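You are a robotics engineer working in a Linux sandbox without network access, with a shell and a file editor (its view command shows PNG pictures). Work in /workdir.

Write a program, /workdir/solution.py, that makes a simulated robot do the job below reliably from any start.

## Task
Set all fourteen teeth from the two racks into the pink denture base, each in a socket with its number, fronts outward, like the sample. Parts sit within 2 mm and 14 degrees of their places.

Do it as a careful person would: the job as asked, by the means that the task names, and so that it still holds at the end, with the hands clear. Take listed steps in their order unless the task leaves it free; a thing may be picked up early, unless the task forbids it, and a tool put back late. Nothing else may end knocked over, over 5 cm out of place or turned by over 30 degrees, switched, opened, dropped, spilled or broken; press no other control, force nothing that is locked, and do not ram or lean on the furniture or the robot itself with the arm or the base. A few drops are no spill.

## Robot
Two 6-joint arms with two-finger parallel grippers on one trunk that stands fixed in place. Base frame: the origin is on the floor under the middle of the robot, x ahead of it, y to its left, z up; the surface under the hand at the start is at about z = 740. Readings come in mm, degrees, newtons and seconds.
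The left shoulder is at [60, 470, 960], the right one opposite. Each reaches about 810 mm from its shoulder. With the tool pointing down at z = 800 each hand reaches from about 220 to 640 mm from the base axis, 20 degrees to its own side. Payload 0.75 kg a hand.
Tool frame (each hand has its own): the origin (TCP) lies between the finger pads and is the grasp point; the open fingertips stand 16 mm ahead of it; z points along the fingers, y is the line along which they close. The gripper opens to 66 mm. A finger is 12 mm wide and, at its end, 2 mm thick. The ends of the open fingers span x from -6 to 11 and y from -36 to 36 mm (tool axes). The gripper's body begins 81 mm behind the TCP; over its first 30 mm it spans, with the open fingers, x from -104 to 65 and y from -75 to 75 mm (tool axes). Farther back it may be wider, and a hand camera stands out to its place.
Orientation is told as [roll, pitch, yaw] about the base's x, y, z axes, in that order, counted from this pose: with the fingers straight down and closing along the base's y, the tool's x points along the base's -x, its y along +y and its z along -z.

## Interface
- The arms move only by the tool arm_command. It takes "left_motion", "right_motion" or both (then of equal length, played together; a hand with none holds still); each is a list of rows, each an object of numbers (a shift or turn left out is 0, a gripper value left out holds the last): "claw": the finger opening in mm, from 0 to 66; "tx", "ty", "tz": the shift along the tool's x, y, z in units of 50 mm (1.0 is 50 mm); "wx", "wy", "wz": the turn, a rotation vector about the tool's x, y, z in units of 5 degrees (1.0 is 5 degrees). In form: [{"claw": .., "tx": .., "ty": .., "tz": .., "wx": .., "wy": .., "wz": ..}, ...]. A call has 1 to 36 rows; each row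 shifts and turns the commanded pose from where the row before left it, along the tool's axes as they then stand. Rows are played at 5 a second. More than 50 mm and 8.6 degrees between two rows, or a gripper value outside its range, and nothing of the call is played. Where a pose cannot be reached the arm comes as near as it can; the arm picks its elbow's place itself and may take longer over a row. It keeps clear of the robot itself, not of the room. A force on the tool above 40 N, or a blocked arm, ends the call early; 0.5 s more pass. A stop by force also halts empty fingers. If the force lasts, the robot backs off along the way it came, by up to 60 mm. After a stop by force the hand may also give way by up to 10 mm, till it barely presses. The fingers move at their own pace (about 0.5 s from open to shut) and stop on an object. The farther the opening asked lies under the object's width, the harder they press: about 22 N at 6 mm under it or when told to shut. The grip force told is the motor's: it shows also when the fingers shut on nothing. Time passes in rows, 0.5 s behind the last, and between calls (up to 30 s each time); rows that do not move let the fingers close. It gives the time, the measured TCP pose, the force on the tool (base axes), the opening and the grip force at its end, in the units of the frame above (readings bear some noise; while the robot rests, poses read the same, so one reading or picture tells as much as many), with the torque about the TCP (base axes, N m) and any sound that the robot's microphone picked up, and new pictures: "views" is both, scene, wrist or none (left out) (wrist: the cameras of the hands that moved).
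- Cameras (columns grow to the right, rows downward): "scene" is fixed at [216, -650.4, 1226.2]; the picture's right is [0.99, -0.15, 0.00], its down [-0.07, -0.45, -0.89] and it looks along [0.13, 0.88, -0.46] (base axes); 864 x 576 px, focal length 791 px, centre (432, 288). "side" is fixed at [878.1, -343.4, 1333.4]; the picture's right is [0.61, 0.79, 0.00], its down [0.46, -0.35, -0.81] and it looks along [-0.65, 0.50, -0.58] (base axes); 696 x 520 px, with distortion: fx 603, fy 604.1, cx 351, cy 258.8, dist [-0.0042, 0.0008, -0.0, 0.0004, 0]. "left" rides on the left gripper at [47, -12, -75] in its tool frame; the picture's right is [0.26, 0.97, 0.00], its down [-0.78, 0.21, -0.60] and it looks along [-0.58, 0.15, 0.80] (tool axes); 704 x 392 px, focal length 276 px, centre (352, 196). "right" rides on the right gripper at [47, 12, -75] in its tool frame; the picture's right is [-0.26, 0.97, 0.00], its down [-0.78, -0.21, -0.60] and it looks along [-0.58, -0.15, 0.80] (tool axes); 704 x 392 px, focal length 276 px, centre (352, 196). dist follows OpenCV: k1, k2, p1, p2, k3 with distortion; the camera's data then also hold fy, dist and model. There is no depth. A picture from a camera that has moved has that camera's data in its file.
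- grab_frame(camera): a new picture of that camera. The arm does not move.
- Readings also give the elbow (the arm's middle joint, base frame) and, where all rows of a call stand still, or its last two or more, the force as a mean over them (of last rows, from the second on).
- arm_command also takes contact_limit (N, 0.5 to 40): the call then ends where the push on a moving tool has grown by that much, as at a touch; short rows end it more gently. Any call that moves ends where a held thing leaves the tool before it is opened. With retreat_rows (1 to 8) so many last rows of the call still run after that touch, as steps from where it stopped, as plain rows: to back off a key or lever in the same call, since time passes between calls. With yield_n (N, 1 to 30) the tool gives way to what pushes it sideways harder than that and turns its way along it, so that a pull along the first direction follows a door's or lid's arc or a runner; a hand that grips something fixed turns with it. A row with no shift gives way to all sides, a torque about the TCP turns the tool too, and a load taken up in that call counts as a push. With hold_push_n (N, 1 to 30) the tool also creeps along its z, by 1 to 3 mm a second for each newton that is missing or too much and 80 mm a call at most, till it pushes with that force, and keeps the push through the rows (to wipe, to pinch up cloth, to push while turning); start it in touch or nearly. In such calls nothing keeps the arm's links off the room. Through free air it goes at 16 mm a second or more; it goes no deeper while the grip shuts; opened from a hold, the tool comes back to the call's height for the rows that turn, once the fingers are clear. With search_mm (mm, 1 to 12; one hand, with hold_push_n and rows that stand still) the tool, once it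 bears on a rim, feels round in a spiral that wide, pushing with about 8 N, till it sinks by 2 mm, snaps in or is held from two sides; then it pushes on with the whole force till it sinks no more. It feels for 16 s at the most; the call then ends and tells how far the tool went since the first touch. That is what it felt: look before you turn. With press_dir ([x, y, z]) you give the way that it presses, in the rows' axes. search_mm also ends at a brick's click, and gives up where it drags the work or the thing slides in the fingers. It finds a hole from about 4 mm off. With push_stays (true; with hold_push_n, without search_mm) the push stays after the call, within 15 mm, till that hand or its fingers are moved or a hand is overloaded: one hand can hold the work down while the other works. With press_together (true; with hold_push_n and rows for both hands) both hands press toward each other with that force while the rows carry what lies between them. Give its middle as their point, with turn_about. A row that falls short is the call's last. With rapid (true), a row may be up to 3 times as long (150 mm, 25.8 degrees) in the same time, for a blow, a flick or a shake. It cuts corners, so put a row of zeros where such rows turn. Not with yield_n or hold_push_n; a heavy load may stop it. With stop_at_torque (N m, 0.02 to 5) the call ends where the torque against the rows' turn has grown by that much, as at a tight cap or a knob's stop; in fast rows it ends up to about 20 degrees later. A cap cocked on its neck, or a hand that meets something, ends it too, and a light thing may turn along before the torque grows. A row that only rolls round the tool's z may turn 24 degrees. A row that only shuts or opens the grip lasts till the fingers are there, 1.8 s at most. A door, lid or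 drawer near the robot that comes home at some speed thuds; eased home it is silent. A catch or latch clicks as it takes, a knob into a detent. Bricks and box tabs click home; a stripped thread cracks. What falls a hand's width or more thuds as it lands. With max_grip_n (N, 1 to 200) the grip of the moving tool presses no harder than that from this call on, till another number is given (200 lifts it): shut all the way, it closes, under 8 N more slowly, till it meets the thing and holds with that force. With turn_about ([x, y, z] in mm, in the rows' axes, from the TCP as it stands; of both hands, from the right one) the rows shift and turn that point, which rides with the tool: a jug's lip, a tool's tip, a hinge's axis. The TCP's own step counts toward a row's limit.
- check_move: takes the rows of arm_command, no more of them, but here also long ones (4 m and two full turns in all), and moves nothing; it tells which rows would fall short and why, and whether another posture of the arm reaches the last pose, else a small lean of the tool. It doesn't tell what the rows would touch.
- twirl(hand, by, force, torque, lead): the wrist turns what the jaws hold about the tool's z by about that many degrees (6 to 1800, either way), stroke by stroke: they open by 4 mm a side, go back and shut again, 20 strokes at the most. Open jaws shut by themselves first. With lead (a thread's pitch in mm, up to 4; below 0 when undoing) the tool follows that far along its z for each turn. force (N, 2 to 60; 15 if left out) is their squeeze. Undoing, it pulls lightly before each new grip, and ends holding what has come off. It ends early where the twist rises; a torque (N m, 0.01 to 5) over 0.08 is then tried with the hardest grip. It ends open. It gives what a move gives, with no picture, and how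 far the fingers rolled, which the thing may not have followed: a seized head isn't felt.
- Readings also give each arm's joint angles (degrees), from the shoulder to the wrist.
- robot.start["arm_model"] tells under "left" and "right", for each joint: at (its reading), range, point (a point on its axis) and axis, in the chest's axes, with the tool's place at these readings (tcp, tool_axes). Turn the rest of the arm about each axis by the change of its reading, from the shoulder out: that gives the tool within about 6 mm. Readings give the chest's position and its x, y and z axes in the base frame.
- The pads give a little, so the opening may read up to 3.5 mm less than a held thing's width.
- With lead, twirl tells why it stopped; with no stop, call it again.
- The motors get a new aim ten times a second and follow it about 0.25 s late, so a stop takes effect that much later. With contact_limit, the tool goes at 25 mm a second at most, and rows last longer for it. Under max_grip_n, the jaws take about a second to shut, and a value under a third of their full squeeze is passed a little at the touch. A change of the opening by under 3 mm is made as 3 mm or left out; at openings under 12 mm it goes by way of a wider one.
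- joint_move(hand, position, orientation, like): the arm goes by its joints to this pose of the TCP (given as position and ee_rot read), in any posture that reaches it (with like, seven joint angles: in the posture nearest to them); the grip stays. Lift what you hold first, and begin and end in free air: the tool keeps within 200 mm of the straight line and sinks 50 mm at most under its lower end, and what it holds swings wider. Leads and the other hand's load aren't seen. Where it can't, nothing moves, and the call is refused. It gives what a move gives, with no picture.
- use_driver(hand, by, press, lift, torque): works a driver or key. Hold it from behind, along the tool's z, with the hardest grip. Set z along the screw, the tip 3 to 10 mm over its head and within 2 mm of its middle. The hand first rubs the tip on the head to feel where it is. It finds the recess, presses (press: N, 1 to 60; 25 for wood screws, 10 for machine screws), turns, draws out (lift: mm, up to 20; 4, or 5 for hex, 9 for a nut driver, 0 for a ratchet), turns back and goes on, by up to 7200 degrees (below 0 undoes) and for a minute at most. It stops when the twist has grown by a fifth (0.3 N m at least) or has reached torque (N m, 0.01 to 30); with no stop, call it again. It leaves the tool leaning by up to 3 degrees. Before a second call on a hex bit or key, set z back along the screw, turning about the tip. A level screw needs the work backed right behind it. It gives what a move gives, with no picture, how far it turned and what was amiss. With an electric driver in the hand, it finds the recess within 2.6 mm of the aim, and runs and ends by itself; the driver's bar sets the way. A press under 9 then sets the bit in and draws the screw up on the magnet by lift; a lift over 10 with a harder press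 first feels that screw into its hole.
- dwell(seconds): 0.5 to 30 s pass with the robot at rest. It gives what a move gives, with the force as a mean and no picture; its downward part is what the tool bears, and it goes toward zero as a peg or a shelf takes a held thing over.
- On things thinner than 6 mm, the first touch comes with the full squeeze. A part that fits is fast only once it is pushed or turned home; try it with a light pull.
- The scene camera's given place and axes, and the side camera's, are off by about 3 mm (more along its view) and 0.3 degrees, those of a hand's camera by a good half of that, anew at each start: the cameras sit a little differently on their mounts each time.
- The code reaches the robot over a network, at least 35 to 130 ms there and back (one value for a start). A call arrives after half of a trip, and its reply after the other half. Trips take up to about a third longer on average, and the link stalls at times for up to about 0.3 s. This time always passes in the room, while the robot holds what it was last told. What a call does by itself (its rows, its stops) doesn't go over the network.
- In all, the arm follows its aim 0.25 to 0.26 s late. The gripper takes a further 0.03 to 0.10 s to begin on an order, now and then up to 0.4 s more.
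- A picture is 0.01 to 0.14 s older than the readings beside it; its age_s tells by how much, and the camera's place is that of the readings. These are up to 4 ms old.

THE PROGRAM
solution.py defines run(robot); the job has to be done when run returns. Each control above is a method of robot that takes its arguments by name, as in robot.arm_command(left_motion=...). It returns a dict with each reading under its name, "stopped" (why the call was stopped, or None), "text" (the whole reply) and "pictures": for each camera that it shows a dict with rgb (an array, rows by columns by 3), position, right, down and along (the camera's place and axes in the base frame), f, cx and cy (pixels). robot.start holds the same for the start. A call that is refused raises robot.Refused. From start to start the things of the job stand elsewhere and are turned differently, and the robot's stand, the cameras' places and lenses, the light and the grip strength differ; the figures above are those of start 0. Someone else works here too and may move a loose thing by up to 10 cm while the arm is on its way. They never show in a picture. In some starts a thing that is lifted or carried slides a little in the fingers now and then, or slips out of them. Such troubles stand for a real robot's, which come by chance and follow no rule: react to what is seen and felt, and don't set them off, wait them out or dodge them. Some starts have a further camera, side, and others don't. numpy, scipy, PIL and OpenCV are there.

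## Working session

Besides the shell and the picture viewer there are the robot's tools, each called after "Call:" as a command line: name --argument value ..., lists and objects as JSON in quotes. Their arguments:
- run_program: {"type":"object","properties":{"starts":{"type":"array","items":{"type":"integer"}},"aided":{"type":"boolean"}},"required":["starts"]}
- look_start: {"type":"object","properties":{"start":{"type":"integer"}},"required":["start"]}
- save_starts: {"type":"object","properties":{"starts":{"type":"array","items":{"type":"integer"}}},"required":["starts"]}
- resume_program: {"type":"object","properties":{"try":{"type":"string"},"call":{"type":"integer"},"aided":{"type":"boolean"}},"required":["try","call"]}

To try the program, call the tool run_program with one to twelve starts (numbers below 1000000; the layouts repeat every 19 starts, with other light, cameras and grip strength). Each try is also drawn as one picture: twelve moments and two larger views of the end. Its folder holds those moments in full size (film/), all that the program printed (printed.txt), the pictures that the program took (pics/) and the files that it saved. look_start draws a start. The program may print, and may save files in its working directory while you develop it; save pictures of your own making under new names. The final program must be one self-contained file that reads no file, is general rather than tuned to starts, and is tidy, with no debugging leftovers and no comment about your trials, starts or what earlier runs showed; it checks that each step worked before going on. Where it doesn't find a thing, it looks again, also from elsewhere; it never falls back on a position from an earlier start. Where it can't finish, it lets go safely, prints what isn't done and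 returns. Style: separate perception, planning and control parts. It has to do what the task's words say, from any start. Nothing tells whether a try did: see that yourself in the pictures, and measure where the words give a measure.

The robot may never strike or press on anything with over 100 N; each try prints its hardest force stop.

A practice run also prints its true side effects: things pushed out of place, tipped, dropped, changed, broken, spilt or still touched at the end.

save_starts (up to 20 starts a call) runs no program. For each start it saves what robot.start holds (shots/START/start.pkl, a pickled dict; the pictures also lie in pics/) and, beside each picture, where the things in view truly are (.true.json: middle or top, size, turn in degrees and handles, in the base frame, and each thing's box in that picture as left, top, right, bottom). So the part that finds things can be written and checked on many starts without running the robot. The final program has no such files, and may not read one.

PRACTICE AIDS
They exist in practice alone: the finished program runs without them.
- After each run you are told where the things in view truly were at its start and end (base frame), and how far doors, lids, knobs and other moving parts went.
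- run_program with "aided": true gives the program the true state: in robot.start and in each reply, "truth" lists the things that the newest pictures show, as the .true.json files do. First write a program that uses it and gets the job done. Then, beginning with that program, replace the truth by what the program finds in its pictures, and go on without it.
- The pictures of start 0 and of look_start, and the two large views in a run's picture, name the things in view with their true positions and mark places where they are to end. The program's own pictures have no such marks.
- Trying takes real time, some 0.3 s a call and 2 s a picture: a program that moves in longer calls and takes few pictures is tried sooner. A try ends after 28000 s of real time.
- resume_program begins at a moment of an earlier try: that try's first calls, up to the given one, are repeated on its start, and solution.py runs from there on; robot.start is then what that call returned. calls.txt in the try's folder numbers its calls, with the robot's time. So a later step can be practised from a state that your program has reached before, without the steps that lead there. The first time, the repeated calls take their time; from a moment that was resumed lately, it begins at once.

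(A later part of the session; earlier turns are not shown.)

```bash
cd /workdir; cat src/k_plan.py
```

```text
# ======================================================================================
# Planning: where the gripper has room
# ======================================================================================

CLUTTER_HEIGHT = 85.0       # other things near the work are no higher than this
LOOKING_Z = TABLE_Z + 65    # the gripper looks at things from no lower than this
DECK = (195.0, 845.0)       # the robot's own deck: how far it reaches in x, and its height
RELEASE = 4.0               # by how much the fingers open to let go of a tooth in a socket


class Arch:
    """The heights of the base and of its teeth, in its own frame."""

    CELL, HALF = 0.5, 110

    def __init__(self):
        points = (np.indices((2 * self.HALF + 1, 2 * self.HALF + 1)).transpose(1, 2, 0) - self.HALF) * self.CELL
        gum = np.zeros(points.shape[:2], np.uint8)
        cv2.polylines(gum, [np.transpose(self.cells(GUM_LINE)[::-1]).astype(np.int32)], False, 1, round(GUM_WIDTH / self.CELL))
        self.bare = np.where(gum, 0, np.where(length(points) < BASE_RADIUS + 2, -PALATE_DEPTH, -np.inf))
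        crowns = np.full((len(SOCKETS), *gum.shape), -99, np.float32)
        for crown, (shape, seat) in zip(crowns, seated_teeth(SOCKETS)):
            surface = carry(seat, shape.surface)
            np.maximum.at(crown, self.cells(surface), surface[:, 2])
            crown[:] = grown(crown, 1)
        self.crowns, self.owners = np.maximum(crowns.max(0), self.bare), crowns.argmax(0)

    def cells(self, points):
        cells = np.clip(points[..., :2] / self.CELL + self.HALF + 0.5, 0, 2 * self.HALF)
        return tuple(np.moveaxis(cells.astype(int), -1, 0))

    def heights(self, points, filled):
        cells, there = self.cells(points), np.array([socket in filled for socket in SOCKETS])
        return np.where(there[self.owners[cells]], self.crowns[cells], self.bare[cells])


ARCH = Arch()


class Bench:
    """What is known about the table and the work on it."""

    def __init__(self, base, racks, things):
        self.base = base
        self.filled = []        # the sockets that hold their teeth
        self.unchecked = {}     # the sockets to be looked at, each with the votes that its tooth needs
        self.loose = []         # matches of the teeth that stand or lie about
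        self.places = []        # where teeth have stood, so that the table is level there
        self.failures = []      # tool poses in which a tooth could not be taken
        self.racks, self.things = racks, things

    @property
    def complete(self):
        return len(self.filled) == len(SOCKETS)

    def on_table(self, kind):
        return [tooth for tooth in self.loose if tooth.shape.kind == kind and not self.on_base(tooth.middle)]

    def on_base(self, place):
        return gap(place, self.base[:3, 3]) < BASE_RADIUS + 5 and place[2] > RIM_Z - 25

    def missing_kinds(self):
        """One entry for each empty socket that no loose tooth is known for."""
        return list((self.wanted() - Counter(tooth.shape.kind for tooth in self.loose)).elements())

    def surplus_kinds(self):
        return list(Counter(tooth.shape.kind for tooth in self.loose) - self.wanted())

    def wanted(self):
        return Counter(socket.kind for socket in SOCKETS if socket not in self.filled)

    def handicaps(self, factor=1.15):
        """For recognising a tooth: a factor against each kind of which none is missing."""
        return {kind: 1.0 if kind in self.missing_kinds() else factor for kind in SHAPES}

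    def add(self, tooth):
        """Note a tooth that was found: as seated if it is right down in an empty socket, else as loose."""
        crown = carry(inverse(self.base) @ tooth.frame, CROWN)
        for socket in SOCKETS:
            if socket not in self.filled and length(crown - carry(socket.seat, CROWN)) < 1.7 and tilt_of(tooth.frame) < 25:
                self.filled.append(socket)
                return
        self.loose = [other for other in self.loose if length(other.middle - tooth.middle) > 4] + [tooth]
        if tilt_of(tooth.frame) < 10 and not self.on_base(tooth.middle):
            self.places.append(tooth.frame[:3, 3])

    def fill(self, socket):
        """Note that a tooth is let go in a socket: it is to be checked, with its neighbours or at last with all."""
        self.filled.append(socket)
        self.unchecked.update({other: 2 * (other is socket) for other in self.filled
                               if self.complete or gap(other.frame[:3, 3], socket.frame[:3, 3]) < 12})

    def surroundings(self, place):
        """The base and the known teeth near a place, but for one right there."""
        teeth = [(tooth.shape, tooth.frame) for tooth in self.loose if 5 < length(tooth.middle - place) < 40]
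        if gap(place, self.base[:3, 3]) > 2 * BASE_RADIUS:
            return Surroundings(teeth)
        return Surroundings(teeth + crowns_in(self.filled, self.base), self.base)

    def promising_spots(self, sightings, least):
        """The places of the ivory spots in some views that may be teeth, the likeliest first."""
        marks, votes, chances, _ = gather_spots(sightings, 8)
        merits = (votes / (chances + 1.5) - 0.6 * (grown(self.racks, 2) > 0)[map_cells(marks)] - 0.3 * self.things[map_cells(marks)]
                  - np.maximum(gap(marks, self.base[:3, 3]) - 300, 0) / 400)
        return [marks[index] for index in np.argsort(-merits) if merits[index] > least and votes[index] > 0.2 * chances[index]]

    def bareness(self):
        """For each of MAP_POINTS, how far the table is bare round it."""
        taken = self.racks | (opened(self.things, 5) > 0) | (gap(MAP_POINTS, self.base[:3, 3]) < BASE_RADIUS + 10)
        for other in self.loose:
            taken[map_cells(other.middle)] = True
        return ndimage.distance_transform_edt(~taken) * MAP_CELL

    def free_places(self):
        """Places among the teeth where one can be put down, and what speaks against each."""
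        among = np.zeros(self.racks.shape, np.uint8)
        cv2.fillConvexPoly(among, cv2.convexHull(np.transpose(map_cells(np.array(self.places))[::-1]).astype(np.int32)), 1)
        room, places = self.bareness() * among, []
        while len(places) < 14 and room.max() > 18:
            places.append((MAP_POINTS[np.unravel_index(room.argmax(), room.shape)], room.max()))
            room[gap(MAP_POINTS, places[-1][0]) < 50] = 0
        return np.reshape([place for place, _ in places], (-1, 3)), np.array([max(40 - free, 0) / 8 for _, free in places])


class Ground:
    """Maps of how high things stand round a tooth: as far as is known, and as is to be feared.

    Each map has a second, widened form for the sparse points of the gripper's body.
    """

    def __init__(self, bench, tooth=None):
        self.bench = bench
        known = np.where(MAP_POINTS[..., 0] < DECK[0], DECK[1], np.where(bench.racks, RACK_Z, TABLE_Z)).astype(np.float32)
        for other in bench.loose:
            if other is not tooth:
                surface = carry(other.frame, other.shape.surface)
                np.maximum.at(known, map_cells(surface), surface[:, 2])
        away = np.ones(known.shape, np.uint8)
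        away[map_cells(np.array(bench.places + [other.middle for other in bench.loose] + [MAP_CORNER]))] = 0
        away = cv2.distanceTransform(away, cv2.DIST_L2, 3) * MAP_CELL
        feared = TABLE_Z + bench.things * (np.clip(1.5 * (away - 18), 0, CLUTTER_HEIGHT) + 1.5 * np.maximum(away - 125, 0))
        base = RIM_Z + ARCH.heights(carry(inverse(bench.base), MAP_POINTS), bench.filled)
        self.known = grown(known, 1), grown(np.maximum(known, base).astype(np.float32), 6) + 4
        self.feared = feared, grown(np.maximum(feared, TABLE_Z + 15).astype(np.float32), 6) + 4

    def clearances(self, tools, openings):
        """How far the gripper stays above what is known, and above what is feared."""
        fingers, body = carry(tools, finger_points(openings)), carry(tools, BODY_POINTS)
        cells = map_cells(fingers), map_cells(body)
        known, feared = ([heights[own] for heights, own in zip(maps, cells)] for maps in (self.known, self.feared))
        near = gap(fingers, self.bench.base[:3, 3]) < BASE_RADIUS + 3
        arch = RIM_Z + ARCH.heights(carry(inverse(self.bench.base), fingers[near]), self.bench.filled)
        known[0][near] = np.maximum(known[0][near], arch)
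        return [np.minimum((fingers[..., 2] - low).min(-1), (body[..., 2] - high).min(-1)) for low, high in (known, feared)]


def strain(arms, tools):
    """For each arm, how awkward some tool poses are; infinite where they cannot be taken up."""
    costs = []
    for arm in arms:
        joints = arm.calibration.solve(tools, rough=True)
        cost = (np.maximum(42 - joints[..., 2], 0) ** 2 + np.maximum(30 - joints[..., 4], 0) ** 2) / 100
        costs.append(np.where(arm.chain.allows(joints), cost, np.inf))
    return np.array(costs)


def viewpoints(arm, target, ground, opening, nearest=110, above=0.5):
    """Joint angles for close looks at a place, each from as new a side as possible.

    above is how far, in focal lengths, the place is to appear above the picture's middle.
    """
    mount, distances = arm.calibration.mount, np.arange(nearest, 230.0, 6)
    leans, yaws = (grid.ravel() for grid in np.meshgrid((8, 30, 42), np.arange(0, 360, 20)))
    turns = (turn('z', yaws + heading(target - arm.chain.shoulder)) @ turn('y', 180 - leans))[:, :3, :3]
    rays = turns @ mount[:3, :3] @ unit(np.array([0, -above, 1]))
    tools = pose(turns[:, None], (target - turns @ mount[:3, 3])[:, None] - distances[:, None] * rays[:, None])
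    known, feared = ground.clearances(tools, opening)
    fits = (known > 8) & (feared > 0) & (carry(tools, np.vstack([BODY_POINTS, FINGERTIP]))[..., 2].min(-1) > LOOKING_Z)
    tools = tools[np.arange(len(tools)), fits.argmax(1)]
    usable = fits.any(1) & (strain([arm], tools)[0] < np.inf)
    merits = np.where(usable, -distances[fits.argmax(1)] - 2 * np.abs(leans - 30) / 3, -np.inf)
    joints, novelty = arm.calibration.solve(tools), np.full(len(rays), 0.8)
    for _ in range(usable.sum()):
        best = np.argmax(merits + 200 * novelty - 0.15 * np.abs(joints - arm.joints).max(1))
        merits[best], novelty = -np.inf, np.minimum(novelty, length(rays - rays[best]))
        yield joints[best]


def face(arm, target, distance, lean, side_lean, spin, beside=0):
    """Joint angles that put a target into the finger-free half of the hand's view; or None.

    The hand leans further outward than asked where it could not reach otherwise.
    """
    azimuth = heading(target - arm.chain.shoulder)
    for lean in range(lean, 41, 3):
        tool = (shift(*target) @ turn('z', azimuth) @ turn('x', side_lean) @ turn('y', 180 - lean)
                @ turn('z', spin) @ shift(-8, beside, -distance - FINGERTIP[2]))
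        joints = arm.calibration.solve(tool)
        if arm.chain.allows(joints):
            return joints
    return None


def base_lookout(arm, spin, bench):
    """Joint angles that show the base, and a held tooth against bare table beside it."""
    bareness, options = bench.bareness(), []
    for extra in (0, -40, 40, -80, 80):
        for beside in (-60, 60):
            joints = face(arm, bench.base[:3, 3], 42, 0, 0, wrap(spin + extra), beside)
            if joints is not None:
                tool = arm.calibration.tool(joints)
                eye = (tool @ arm.calibration.mount)[:3, 3]
                ray = carry(tool, FINGERTIP) - eye
                backdrop = bareness[map_cells(eye + ray * (TABLE_Z - eye[2]) / ray[2])]
                options.append((min(backdrop, 30) - abs(extra) / 8 - tilt_of(tool @ FINGERS_DOWN) / 3, joints))
    return max(options, key=lambda option: option[0], default=(0, None))[1]


# ======================================================================================
# Planning: how to hold a tooth and where to take it
# ======================================================================================

# How far up a standing tooth the fingers take it: on its front and back, and on its sides.
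GRIP_HEIGHTS = {'central incisor': (10.2, 13.6), 'lateral incisor': (10.2, 13.4), 'canine': (10.5, 12.5),
                'premolar': (11.9, 12.3), 'molar': (11.9, 12.3)}
LEANS = (-42, -34, -26, -18, -9, 0, 8, 15, 22, 28, 34, 39, 44)


@dataclass(eq=False)
class Hold:
    """A way to hold a tooth, or a stack of such ways."""
    shape: Shape
    tool: np.ndarray        # the tool's pose in the tooth's frame
    width: np.ndarray

    def __getitem__(self, index):
        return Hold(self.shape, self.tool[index], np.asarray(self.width)[index])

    def __add__(self, other):
        return Hold(self.shape, np.concatenate([self.tool, other.tool]), np.r_[self.width, other.width])

    @property
    def approach(self):
        """The opening with which the fingers come down round the tooth."""
        return np.maximum(self.width + 8, 13.0)

    @property
    def lean(self):
        """Of the tool from the tooth's axis; positive where the camera looks at the tooth's side."""
        return np.degrees(np.arctan2(-self.tool[..., 2, 0], -self.tool[..., 2, 2]))

    @property
    def skew(self):
        """By how much the fingers close aslant of the tooth's faces."""
        return np.abs((heading(self.tool[..., :2, 1]) + 45) % 90 - 45)

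    @property
    def blind(self):
        """Whether the camera looks along the tooth, so that the crown hides the root."""
        return np.abs(self.lean + 25) < 21

    @property
    def rolling(self):
        """Whether the fingers are on the slopes of a front tooth."""
        return (self.shape.period == 360) & (np.abs(self.tool[..., 1, 1]) > 0.5)

    @property
    def cost(self):
        return (np.abs(self.lean - 8) / 12 + self.skew / 5 + 3.0 * self.blind + 2.0 * self.rolling
                + 4.0 * (self.blind & self.rolling))


def centred(shape, tools):
    """Holds with some tool poses shifted so that the tooth is midway between the fingers."""
    points = carry(inverse(tools), shape.surface[::3])
    across = np.where(points[..., 2] < FINGERTIP[2], points[..., 1], np.nan)
    low, high = np.nanmin(across, -1), np.nanmax(across, -1)
    return Hold(shape, tools @ pose(position=np.outer(low + high, (0, 0.5, 0))), high - low)


def standing_holds(shape):
    return centred(shape, np.array([
        standing(0, 0, GRIP_HEIGHTS[shape.kind][60 < yaw % 180 < 120], yaw) @ turn('y', 180 - lean) @ shift(*-GRIP_POINT)
        for yaw in range(0, 360, 15) for lean in LEANS]))


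STANDING_HOLDS = {kind: standing_holds(shape) for kind, shape in SHAPES.items()}


def holds_of(tooth):
    """The ways to take a tooth.  A lying one is pinched level, right down at what it lies on."""
    if not tooth.lies:
        return STANDING_HOLDS[tooth.shape.kind]
    crown, floor = carry(tooth.frame, (0, 0, 13)), carry(tooth.frame, tooth.shape.surface)[:, 2].min()
    corner = standing(*crown[:2], max(floor, TABLE_Z) + 0.3, heading(-tooth.frame[:3, 2]))
    tools = [corner @ turn('y', 180 - slope) @ shift(np.clip(-slope / 4, -4.9, 4.9), 0, 0) @ turn('z', spin) @ shift(*-FINGERTIP)
             for slope in (-35, -25, -12, 0, 12, 22, 30, 36, 42) for spin in (0, 180)]
    return centred(tooth.shape, inverse(tooth.frame) @ np.array(tools))


def gripped(shape, tool, opening):
    """The hold that the fingers have shut on; their opening shows if a back tooth is a quarter turn further round."""
    turns = np.array((0, 90) if shape.period == 180 else (0,))
    holds = centred(shape, turn('z', turns) @ tool)
    return holds[np.argmin(np.abs(opening + PAD_GIVE - holds.width) + 0.4 * (turns > 0))]


def room_to_sink(hold, mouth, filled):
    """How deep a root can enter a socket's mouth before the fingers touch: while they hold it, and as they let go."""
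    outlines = (carry(mouth @ hold.tool, finger_points(hold.width - PAD_GIVE + play)) for play in (0, RELEASE + 1.5))
    return np.minimum.accumulate([(points[..., 2] - ARCH.heights(points, filled)).min(-1) for points in outlines])


def mouths_of(socket):
    """The poses of a tooth about to enter a socket: two where it looks the same both ways round."""
    return socket.frame @ turn('z', np.arange(0, 360, SHAPES[socket.kind].period))


def next_aim(misses):
    """Where to try a socket's mouth next, from where the root has landed on its rim so far."""
    grid = np.mgrid[-3:3.1:0.25, -3:3.1:0.25].reshape(2, -1).T
    belief = np.exp(-(length(grid) / 1.3) ** 2)
    for miss in misses:
        belief *= 1 - 0.9 * np.exp(-(length(grid - miss[:2]) / 0.9) ** 4)
    return np.r_[grid[(np.exp(-(length(grid[:, None] - grid) / 0.8) ** 2) @ belief).argmax()], 0]


@dataclass(eq=False)
class Move:
    """An arm takes a tooth with a hold, to bring it to a socket in the end."""
    tooth: Match
    socket: Socket
    arm: object
    hold: Hold
    patience: int       # how often it may be brought there before it is put down to be looked at again


class Planner:
    """Chooses the cheapest ways for the teeth.  Costs are arrays over the arms, the holds and the poses."""

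    DETOUR = 9.0        # the cost of putting a tooth down to take it anew

    def __init__(self, arms, bench):
        self.arms, self.bench = arms, bench

    def table_costs(self, holds, frames, ground):
        """Of taking a tooth, or of putting it down, in some poses."""
        tools = frames @ holds.tool[:, None]
        costs = strain(self.arms, tools) + strain(self.arms, shift(0, 0, 45) @ tools) / 2
        crowding, possible = np.zeros(costs.shape[1:]), np.argwhere(costs.min(0) < np.inf)
        for part in np.array_split(possible, len(possible) // 1000 + 1):
            known, feared = ground.clearances(tools[tuple(part.T)], holds.approach[part[:, 0]])
            crowding[tuple(part.T)] = np.where(known < -4, np.inf, 5 * np.maximum(-known, 0) + np.maximum(-feared, 0) / 4)
        for failure in self.bench.failures:
            crowding += 6 * ((length(tools[..., :3, 3] - failure[:3, 3]) < 10)
                             & ((tools[..., :3, :3] * failure[:3, :3]).sum((-1, -2)) > 2.9))
        return costs + crowding

    def reach_costs(self, holds, socket, ground):
        """Of bringing a tooth to each of a socket's mouths."""
        tools = self.bench.base @ mouths_of(socket) @ holds.tool[:, None]
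        body = carry(tools, BODY_POINTS)
        known, feared = ((body[..., 2] - 6 - maps[1][map_cells(body)]).min(-1) for maps in (ground.known, ground.feared))
        return (2 * strain(self.arms, tools) + strain(self.arms, shift(0, 0, 20) @ tools) / 2 + holds.cost[:, None]
                + np.where(known < -6, np.inf, np.maximum(-feared, 0) / 4))

    @staticmethod
    def sinking_costs(holds, socket, filled):
        """Of the want of room at each of a socket's mouths."""
        shut, parted = np.stack([room_to_sink(holds, mouth, filled) for mouth in mouths_of(socket)], -1)
        return np.where((shut < 2.5) | (parted < 1.5), np.inf, 2 * np.maximum(5 - shut, 0) ** 2 + 2 * np.maximum(4.5 - parted, 0) ** 2)

    def socket_costs(self, holds, socket, ground):
        return self.reach_costs(holds, socket, ground) + self.sinking_costs(holds, socket, self.bench.filled)

    def rests(self, tooth, first, socket, ground):
        """Poses to put a tooth down in, and the cost of all the way through each for some first holds."""
        places, doubts = self.bench.free_places()
        later, attitudes = STANDING_HOLDS[tooth.shape.kind], [np.eye(4)]
        later = later[later.skew < 1]
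        if tooth.lies:
            floor = carry(tooth.frame, tooth.shape.surface)[:, 2].min()
            attitudes.append(shift(*-tooth.middle[:2], -floor) @ tooth.frame)
            later = later + holds_of(tooth)
        turns = turn('z', np.arange(0, 360, 15))[:, None] @ np.array(attitudes)
        frames = pose(position=places)[:, None, None] @ turns
        holds = first + later
        table = self.table_costs(holds, frames.reshape(-1, 4, 4), ground)
        onward = direct = self.socket_costs(holds, socket, ground).min(-1)
        for _ in range(3):
            after = (table + onward[..., None])[:, len(first.width):].min((0, 1)).reshape(frames.shape[:3])
            beside = np.minimum(np.maximum(np.roll(after, 1, 1), np.roll(after, -1, 1)), after + 10)
            costs = table + self.DETOUR + (0.7 * after + 0.3 * beside + doubts[:, None, None]).ravel()
            costs += holds.cost[:, None] / 2
            onward = np.minimum(direct, costs.min(-1, initial=np.inf))
        return frames.reshape(-1, 4, 4), costs[:, :len(first.width)]

    def share_out(self):
        """Give each loose tooth a socket: for each socket its tooth, the holds and their costs."""
        bench, options = self.bench, {}
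        empty = [socket for socket in SOCKETS if socket not in bench.filled]
        table = np.full((len(bench.loose), len(empty)), 1e6)
        for row, tooth in enumerate(bench.loose):
            ground, holds = Ground(bench, tooth), holds_of(tooth)
            taking = self.table_costs(holds, tooth.frame[None], ground)
            anew = STANDING_HOLDS[tooth.shape.kind]
            anew = anew[anew.skew < 1]
            taking = np.concatenate([taking, np.full((len(self.arms), len(anew.width), 1), min(taking.min(), 50) + self.DETOUR)], 1)
            holds, taking = (holds + anew)[taking.min((0, 2)) < np.inf], taking[:, taking.min((0, 2)) < np.inf]
            for column, socket in enumerate(empty):
                if socket.kind == tooth.shape.kind:
                    options[row, column] = tooth, holds, (taking + self.reach_costs(holds, socket, ground)).min(0)
                    table[row, column] = min((options[row, column][2] + self.sinking_costs(holds, socket, bench.filled)).min(), 100)
        return {empty[pair[1]]: options[pair] for pair in zip(*linear_sum_assignment(table)) if pair in options}

    def agenda(self):
        """Teeth and their sockets: first those that had better precede their neighbours, then the hard ones."""
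        shares = self.share_out()
        costs = np.zeros((len(SOCKETS), 2, 2))      # by whether the neighbours before and after are set earlier
        for socket, (_, holds, reaching) in shares.items():
            index = SOCKETS.index(socket)
            for before, after in np.ndindex(2, 2):
                filled = self.bench.filled + SOCKETS[max(index - before, 0):index] + SOCKETS[index + 1:index + 1 + after]
                costs[index, before, after] = min((reaching + self.sinking_costs(holds, socket, filled)).min(), 100)
        orders = np.indices([2] * (len(SOCKETS) + 1)).reshape(len(SOCKETS) + 1, -1).T
        before, after = orders[:, :-1], 1 - orders[:, 1:]
        totals = costs[np.arange(len(SOCKETS)), before, after].sum(1)
        regrets = np.where(before + after == 0, totals[:, None], np.inf).min(0) - costs[:, 0, 0] / 30
        return [(shares[socket][0], socket) for socket in sorted(shares, key=lambda socket: regrets[SOCKETS.index(socket)])]

    def next_move(self):
        """How to take the next tooth; None if no loose tooth can be brought to a socket."""
        for tooth, socket in sorted(self.agenda(), key=lambda pair: not self.bench.on_base(pair[0].middle)):
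            holds, ground = holds_of(tooth), Ground(self.bench, tooth)
            taking = self.table_costs(holds, tooth.frame[None], ground)[..., 0]
            costs = taking + self.socket_costs(holds, socket, ground).min(-1)
            if costs.min() > (taking + holds.cost / 2).min() + self.DETOUR:
                easy = np.unique(np.argsort(taking + holds.cost / 2)[:, :20])
                detours = self.rests(tooth, holds[easy], socket, ground)[1].min(-1, initial=np.inf)
                costs[:, easy] = np.minimum(costs[:, easy], taking[:, easy] + detours)
            if costs.min() < np.inf:
                arm, hold = np.unravel_index(costs.argmin(), costs.shape)
                patience = 0 if self.bench.on_base(tooth.middle) else 2 if tooth.lies else 4
                return Move(tooth, socket, self.arms[arm], holds[hold], patience)
        return None

    def destination(self, move):
        """For a tooth in the hand: a mouth of its socket and None, or None and a pose on the table."""
        arm, ground = self.arms.index(move.arm), Ground(self.bench, move.tooth)
        direct = self.socket_costs(move.hold[None], move.socket, ground)[arm, 0] + (0 if move.patience > 0 else np.inf)
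        if direct.min() > self.DETOUR:
            frames, costs = self.rests(move.tooth, move.hold[None], move.socket, ground)
            if costs[arm, 0].min(initial=np.inf) + 2 < direct.min():
                return None, frames[costs[arm, 0].argmin()]
        return (mouths_of(move.socket)[direct.argmin()], None) if direct.min() < np.inf else (None, move.tooth.frame)
```

```bash
cd /workdir; cat src/n_survey.py src/c_view.py src/b_parts.py
```

```text
# ======================================================================================
# Control: looking round and calibrating
# ======================================================================================

def survey(arm, twist=0):
    """Views of the part of the table that an arm reaches; a twist of the hand gives other ones."""
    views, inward = [], -np.sign(arm.chain.shoulder[1])
    for azimuth, radius, lean, spin in ((14, 370, 0, 20), (12, 540, 0, -30), (26, 600, 14, 25), (32, 450, 0, -50),
                                        (45, 350, -8, 10), (56, 480, 0, -25), (44, 590, 10, 0)):
        tool = (shift(*arm.chain.shoulder[:2], TABLE_Z + 150) @ turn('z', inward * azimuth) @ shift(radius, 0, 0)
                @ turn('y', 180 - lean) @ turn('z', inward * (spin + twist)))
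        views.append(arm.look_from(arm.calibration.solve(tool)))
    return views


def look_over(arm, place):
    """Views of the table all round a place."""
    stations = (face(arm, np.r_[place[:2], TABLE_Z], 135, 0, 0, spin) for spin in (0, -110, 110, 55))
    return [arm.look_from(joints) for joints in stations if joints is not None]


def circle_base(arm, near):
    """Look at the base from many sides: the matched rims and the base's pose in each view."""
    sightings, place, failures = [], np.r_[near[:2], RIM_Z], 0
    for distance, lean, side_lean, spin in ((70, 0, 0, 0), (50, 0, 0, -75), (45, 0, 22, -150), (45, 24, 0, -95),
                                            (40, 20, -20, -10), (45, 0, -24, 80), (50, 0, 0, 155), (45, 26, 18, 60)):
        joints = face(arm, place, distance if sightings else 70, lean, side_lean, spin)
        if joints is not None and (sightings or failures < 3):
            view = arm.look_from(joints)
            base, agreement = sight_base(view, place, 90)
            note('circle', arm.hand, '%.2f' % agreement, None if base is None else base[:3, 3])  #DEV
            if agreement > 0.4:
                sightings.append((rim_edges(view, base, 1.5), base))
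                place = np.r_[base[:2, 3], base[2, 3] if len(sightings) > 1 else max(base[2, 3], RIM_Z)]
            else:
                failures += 1
                place = place if sightings or base is None else np.r_[base[:2, 3], RIM_Z]
            view.forget()
    arm.park()
    return sightings


def find_base(arms, views):
    """Let the arms circle each pink thing until one proves to be the base; its sightings."""
    places, tried = [], []
    for view in views:
        places += pink_places(view)
        view.forget()
    for place in sorted(places, key=lambda place: abs(place[1])):
        if all(gap(place, other) > 60 for other in tried):
            tried.append(place)
            nearer, further = sorted(arms, key=lambda arm: gap(arm.chain.shoulder, place))
            sightings = circle_base(nearer, place)
            if sightings:
                return sightings + circle_base(further, sightings[0][1][:3, 3])
    raise Trouble('the pink base was not found')


def look_round(arms):
    """Calibrate both arms.  Returns the evidence for that, and the ivory spots in all views."""
    evidence, views = Evidence(), []
    for arm in arms:
        own = survey(arm)
        arm.park()
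        for reach in (14, 5, 2):
            fingers = [finger_edges(view, reach) for view in own[1:5]]
            Evidence(fingers).calibrate()
        for view in own:
            view.forget()
        evidence.fingers += fingers
        views += own
    for view in views:
        view.relocate()
    sightings = find_base(arms, views)
    evidence.rims = [edges for edges, _ in sightings]
    evidence.base = levelled(sightings[0][1])
    evidence.calibrate()
    seen = [(view, ivory_spots(view)) for view in views + [edges.view for edges in evidence.rims]]
    for radius in (10, 6, 4):
        for view in views:
            view.relocate()
        marks, votes, chances, spots = gather_spots(seen, radius)
        sure = (votes >= 3) & (votes > 0.5 * chances)
        numbers = np.cumsum(sure) - 1
        evidence.marks, evidence.levels = marks[sure], [(SPOT_Z, 1.0)] * sure.sum()
        evidence.spots = [(view, numbers[which[sure[which]]], pixels[sure[which]]) for view, which, pixels in spots]
        evidence.calibrate()
    misfits = [np.median(np.abs(edges.errors(inverse(evidence.base) @ edges.view.camera))) for edges in evidence.rims]
    note('rims', np.array(misfits) * 10, 'marks', len(evidence.marks))  #DEV
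    if np.percentile(misfits, 80) > 2:
        raise Trouble('the views of the base do not agree')
    return evidence, seen


# ======================================================================================
# Perception: cameras and calibration
# ======================================================================================

def camera_pose(picture):
    axes = np.array([picture['right'], picture['down'], picture['along']], float).T
    return pose(Rotation.from_matrix(axes).as_matrix(), picture['position'])


class Calibration:
    """Where the tool and its camera truly are when the motors read certain joint angles."""

    # Expected size of: joint offsets, sag under load, shift and tilt of the shoulder, slip of the camera.
    SPREAD = np.array([2, 2, 2, 4, 4, 4] + [0.5] * 4 + [7, 7, 7, 0.3, 0.3] + [1.5] * 3 + [0.2] * 3, float)

    def __init__(self, chain, mount):
        self.chain, self.nominal_mount = chain, mount
        self.values = np.zeros(len(self.SPREAD))

    @property
    def mount(self):
        return self.nominal_mount @ motion(self.values[15:])

    @property
    def footing(self):
        return shift(*self.chain.shoulder) @ motion(np.r_[self.values[10:15], 0]) @ shift(*-self.chain.shoulder)

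    def joint_errors(self, joints):
        return self.values[:6] + np.r_[0, self.values[6:10], 0] * self.chain.levers(joints) / 500

    def tool(self, joints):
        return self.footing @ self.chain.tool(joints + self.joint_errors(joints))

    def solve(self, tool, rough=False):
        """The readings for a true pose; roughly, with the sag of an arm that reaches far."""
        joints = self.chain.solve(inverse(self.footing) @ tool)
        return joints - self.joint_errors(np.array([0, 70, 35, 0, 55, 0.0]) if rough else joints - self.values[:6])


class View:
    """A picture and the pose of its camera.  A hand's view also knows the arm's state."""

    def __init__(self, picture, calibration=None, joints=None, opening=None):
        self.rgb = np.asarray(picture['rgb'])
        self.focal = picture['f']
        self.centre = np.array([picture['cx'], picture['cy']]) - 0.5
        self.size = np.array(self.rgb.shape[1::-1])
        self.calibration, self.joints, self.opening = calibration, joints, opening
        self.tool, self.camera = None, camera_pose(picture)
        self.relocate()

    def relocate(self):
        """Take up the calibration as it stands now."""
        if self.calibration:
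            self.tool = self.calibration.tool(self.joints)
            self.camera = self.tool @ self.calibration.mount
            self.forget()

    def forget(self):
        """Free the images that were derived from the picture."""
        for name in ('finger_mask', 'colour', 'redness', 'pink', 'yellowness'):
            self.__dict__.pop(name, None)

    def from_frame(self, frame):
        """The same view with another frame for the world."""
        view = copy(self)
        view.camera = inverse(frame) @ self.camera
        return view

    def project(self, points, camera=None):
        camera = self.camera if camera is None else camera
        seen = (np.asarray(points) - camera[:3, 3]) @ camera[:3, :3]
        return self.centre + self.focal * seen[..., :2] / np.maximum(seen[..., 2:], 1e-3)

    def rays(self, pixels):
        slopes = (np.asarray(pixels) - self.centre) / self.focal
        return unit(np.concatenate([slopes, np.ones_like(slopes[..., :1])], -1) @ self.camera[:3, :3].T)

    def on_level(self, pixels, z):
        """Where the rays of some pixels meet a level plane."""
        rays = self.rays(pixels)
        return self.camera[:3, 3] + rays * (z - self.camera[2, 3]) / np.minimum(rays[..., 2:], -1e-3)

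    def scale_at(self, point):
        """Pixels for one millimetre at a point."""
        return self.focal / max((point - self.camera[:3, 3]) @ self.camera[:3, 2], 1.0)

    def shows(self, points, border=4):
        """Whether points are in the picture and not behind the hand's own fingers."""
        pixels = self.project(points)
        inside = np.all((pixels > border) & (pixels < self.size - border - 1), axis=-1)
        column, row = np.moveaxis(np.clip(pixels, 0, self.size - 1).astype(int), -1, 0)
        return inside & ~self.finger_mask[row, column]

    @cached_property
    def finger_mask(self):
        mask = np.zeros(self.rgb.shape[:2], np.uint8)
        for side in (1, -1) if self.calibration else ():
            corners = finger_corners(self.opening, side)
            far_ends = corners[3:] + 1.9 * (corners[3:] - corners[:3])
            outline = self.project(np.vstack([corners, far_ends]), self.calibration.mount)
            cv2.fillConvexPoly(mask, cv2.convexHull(np.round(outline).astype(np.int32)), 1)
        return cv2.dilate(mask, np.ones((3, 3), np.uint8)) > 0

    @cached_property
    def colour(self):
        """The picture, balanced so that the table is about (1, 1, 1)."""
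        pixels = self.rgb[::6, ::6].reshape(-1, 3).astype(np.float32) + 1
        brightness = pixels.sum(1) * (pixels[:, 0] < 1.22 * pixels[:, 1])
        pixels = pixels[brightness >= np.percentile(brightness, 75)]
        return (self.rgb / np.median(pixels, axis=0)).astype(np.float32)

    @cached_property
    def redness(self):
        smooth = cv2.GaussianBlur(self.colour, (0, 0), 0.6)
        return smooth[..., 0] - smooth[..., 1]

    @cached_property
    def pink(self):
        red, green, blue = np.moveaxis(cv2.GaussianBlur(self.colour, (0, 0), 0.8) + 0.03, -1, 0)
        return (red > 1.3 * green) & (blue > 0.93 * green) & (red > 0.12)

    @cached_property
    def yellowness(self):
        smooth = cv2.GaussianBlur(self.colour, (0, 0), 0.8) + 0.04
        return np.log(smooth[..., 1] / smooth[..., 2])


def sample(image, pixels):
    return ndimage.map_coordinates(image, [pixels[..., 1], pixels[..., 0]], order=1, mode='nearest')


def morphed(operation, image, radius):
    disc = cv2.getStructuringElement(cv2.MORPH_ELLIPSE, (2 * radius + 1, 2 * radius + 1))
    return cv2.morphologyEx(image.astype(np.uint8) if image.dtype == bool else image, operation, disc)


grown, opened, closed = (partial(morphed, operation) for operation in (cv2.MORPH_DILATE, cv2.MORPH_OPEN, cv2.MORPH_CLOSE))


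def find_edges(image, pixels, normals, reach, contrast):
    """The steepest rise of an image along each normal: where it is, and whether it is clear."""
    steps = np.arange(-reach - 1, reach + 1.01, 0.25)
    profiles = sample(image, pixels[:, None] + steps[:, None] * normals[:, None])
    rises, steps = profiles[:, 6:] - profiles[:, :-6], steps[3:-3]
    best = np.clip(rises.argmax(1), 1, len(steps) - 2)
    before, peak, after = (rises[np.arange(len(best)), best + offset] for offset in (-1, 0, 1))
    place = steps[best] + 0.25 * np.clip((before - after) / (2 * (before - 2 * peak + after) - 1e-9), -1, 1)
    return pixels + place[:, None] * normals, (peak > contrast) & (best > 1) & (best < len(steps) - 2)


@dataclass
class Edges:
    """Points of a model, and the edges that they were matched with in a view."""
    view: View
    points: np.ndarray
    pixels: np.ndarray
    normals: np.ndarray
    sought: int = 0     # how many of the model's points should have been visible

    def errors(self, camera):
        """Distances in pixels, given the camera's pose in the model's frame."""
        return ((self.view.project(self.points, camera) - self.pixels) * self.normals).sum(1)


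def finger_edges(view, reach):
    """Match the outline of the fingertips, which are black against whatever lies behind."""
    mount, points, normals = view.calibration.mount, [], []
    for side in (1, -1):
        corners = finger_corners(view.opening, side)
        outline = view.project(corners, mount)
        for a, b in ((1, 4), (0, 2), (2, 5)):
            normal = unit((outline[b] - outline[a])[::-1] * [1, -1])
            normal *= np.sign(normal @ (outline[a] - outline.mean(0)))
            if ((outline - outline[a]) @ normal).max() < 0.01:
                points.append(corners[a] + np.linspace(0.15, 0.75, 5)[:, None] * (corners[b] - corners[a]))
                normals.append(np.tile(normal, (5, 1)))
    points, normals = np.vstack(points), np.vstack(normals)
    grey = cv2.GaussianBlur(view.colour.mean(2), (0, 0), 0.6)
    pixels, clear = find_edges(grey, view.project(points, mount), normals, reach, 0.15)
    return Edges(view, points[clear], pixels[clear], normals[clear])


@dataclass
class Evidence:
    """What the arms are calibrated against."""
    fingers: list = field(default_factory=list)     # Edges of the fingertips
    rims: list = field(default_factory=list)        # Edges of the sockets
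    base: np.ndarray = field(default_factory=lambda: np.eye(4))
    marks: np.ndarray = field(default_factory=lambda: np.zeros((0, 3)))     # points on the teeth
    levels: list = field(default_factory=list)      # for each mark, its height and how sure that is
    spots: list = field(default_factory=list)       # (view, indices of marks, their pixels)

    def add_mark(self, mark, level, views, pixels):
        self.spots += [(view, [len(self.marks)], pixel) for view, pixel in zip(views, pixels)]
        self.marks = np.vstack([self.marks, mark])
        self.levels.append(level)

    def calibrate(self):
        """Adjust the arms' calibrations, the base's pose and the marks to all that was seen."""
        views = list(dict.fromkeys([edges.view for edges in self.fingers + self.rims]
                                   + [view for view, _, _ in self.spots]))
        arms = list(dict.fromkeys(view.calibration for view in views))
        groups = [[view for view in views if view.calibration is arm] for arm in arms]
        free = len(arms) * len(Calibration.SPREAD)
        heights, doubts = np.reshape(self.levels, (-1, 2)).T

        def unpack(x):
            for arm, values in zip(arms, np.split(x[:free], len(arms))):
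                arm.values = values * Calibration.SPREAD
            return (self.base @ standing(x[free], x[free + 1], 0, x[free + 2]),
                    self.marks + x[free + 3:].reshape(-1, 3))

        def cost(x):
            base, marks = unpack(x)
            to_base, cameras, mounts = inverse(base), {}, {arm: arm.mount for arm in arms}
            for arm, group in zip(arms, groups):
                cameras.update(zip(group, arm.tool(np.array([view.joints for view in group])) @ mounts[arm]))
            misfit = np.concatenate(
                [edges.errors(mounts[edges.view.calibration]) / 0.4 for edges in self.fingers]
                + [edges.errors(to_base @ cameras[edges.view]) / 2 for edges in self.rims]
                + [(view.project(marks[which], cameras[view]) - pixels).ravel() / 0.45
                   for view, which, pixels in self.spots])
            return np.r_[misfit / (1 + misfit ** 2 / 4) ** 0.4, x[:free], (marks[:, 2] - heights) / doubts,
                         x[free:] / 50]

        start = np.concatenate([arm.values / Calibration.SPREAD for arm in arms] + [np.zeros(3 + self.marks.size)])
        self.base, self.marks = unpack(least_squares(cost, start, max_nfev=12).x)
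        for view in views:
            view.relocate()


# ======================================================================================
# Shapes of the parts
# ======================================================================================

TABLE_Z = 740.0
RIM_Z = TABLE_Z + 64.5      # the level of the sockets' rims
BASE_RADIUS = 50.0
PALATE_DEPTH = 9.5          # below the rims; the plate round the gum is lower still
RACK_Z = TABLE_Z + 13
SOCKET_DEPTH = 7.4
ROOT_LENGTH = 8.0
CROWN = np.array([0.0, 0.0, 12.0])      # the middle of a crown, from the tip of its root

# One side of the arch, sockets 1 to 7, in the base's frame (origin level with the rims,
# front toward -y): x, y, yaw, depth, width at the front and at the back, kind of tooth.
SOCKET_TABLE = (
    (4.36, -23.98, 11.8, 5.66, 6.45, 3.73, 'central incisor'),
    (11.60, -21.02, 33.0, 4.99, 5.01, 2.95, 'lateral incisor'),
    (17.04, -16.00, 51.1, 6.22, 5.55, 3.45, 'canine'),
    (21.05, -9.55, 63.5, 6.83, 4.31, 4.31, 'premolar'),
    (23.89, -2.76, 70.9, 6.83, 4.31, 4.31, 'premolar'),
    (26.12, 5.82, 79.5, 8.05, 7.10, 7.10, 'molar'),
    (27.36, 16.11, 85.6, 8.05, 7.10, 7.10, 'molar'),
)
GUM_WIDTH = 13.5
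GUM_END = (27.5, 23.0)

# One finger, in the tool's frame with y counted from its gripping edge: three corners of the
# tip, then the same three edges further back.
FINGER = np.array([[9.21, 0.0, 15.71], [9.21, 1.54, 15.71], [-0.68, 0.0, 15.71],
                   [14.62, 2.31, -10.0], [14.62, 11.98, -10.0], [-9.48, 2.31, -10.0]])
FINGERTIP = np.array([4.3, 0.0, 15.7])      # the middle between the two tips
GRIP_POINT = FINGERTIP - (0, 0, 1.5)
WIDE_OPEN = 66.0
EMPTY = 1.5         # shut fingers that read less than this hold nothing
PAD_GIVE = 1.2      # by how much the opening reads less than a held tooth's width


def finger_corners(opening, side):
    return (FINGER + [0, opening / 2, 0]) * [1, side, 1]


def outline_fingers():
    """Points all over the outside of the shut fingers, and the side that each is on."""
    heights = np.array([15.7, 13, 10, 6, 0, -10, -20, -33, -46, -62])
    sections = [np.interp(-heights, (-15.7, 10, 20, 46, 62), limits) for limits in
                ((-0.7, -9.5, -14, -24, -24), (9.2, 14.6, 18, 26, 26), (0, 2.3, 3, 5, 5), (1.5, 12, 18, 32, 36))]
    rows = np.array([(x, side * y, z, 0, side, 0) for z, low, high, inner, outer in zip(heights, *sections)
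                     for x in np.linspace(low, high, 7) for y in (inner, outer) for side in (1, -1)])
    return rows[:, :3], rows[:, 3:]


FINGER_POINTS, FINGER_SIDES = outline_fingers()
# Points on the undersides of the rest of the gripper: its rail, its camera, and the box at its back.
BODY_POINTS = np.array([(x, y, -68) for x in (-30, -10, 10, 30) for y in np.linspace(-76, 76, 9)]
                       + [(x, y, z) for x, z in ((42, -70), (54, -63), (65, -73), (-55, -110), (-80, -108), (-104, -103))
                          for y in (-23, 0, 23)], float)


def finger_points(opening):
    return FINGER_POINTS + np.asarray(opening)[..., None, None] / 2 * FINGER_SIDES


@dataclass(eq=False)
class Socket:
    name: str
    kind: str
    frame: np.ndarray       # in the base's frame, like the tooth's but level with the rim
    rim: np.ndarray         # four corners, anticlockwise, in the base's frame

    @property
    def seat(self):
        """The pose of a seated tooth in the base's frame."""
        return self.frame @ shift(0, 0, -SOCKET_DEPTH)


def make_sockets():
    """The sockets in their order along the arch."""
    sockets = []
    for side, label in ((-1, 'left'), (1, 'right')):
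        for number, (x, y, yaw, depth, front, back, kind) in list(enumerate(SOCKET_TABLE, 1))[::side]:
            frame = standing(side * x, y, 0, side * yaw)
            rim = np.array([[-front, -depth, 0], [front, -depth, 0], [back, depth, 0], [-back, depth, 0]]) / 2
            sockets.append(Socket(f'{number} {label}', kind, frame, carry(frame, rim)))
    return sockets


SOCKETS = make_sockets()
GUM_LINE = np.array([(-GUM_END[0], GUM_END[1], 0), *(socket.frame[:3, 3] for socket in SOCKETS), (*GUM_END, 0)])
```

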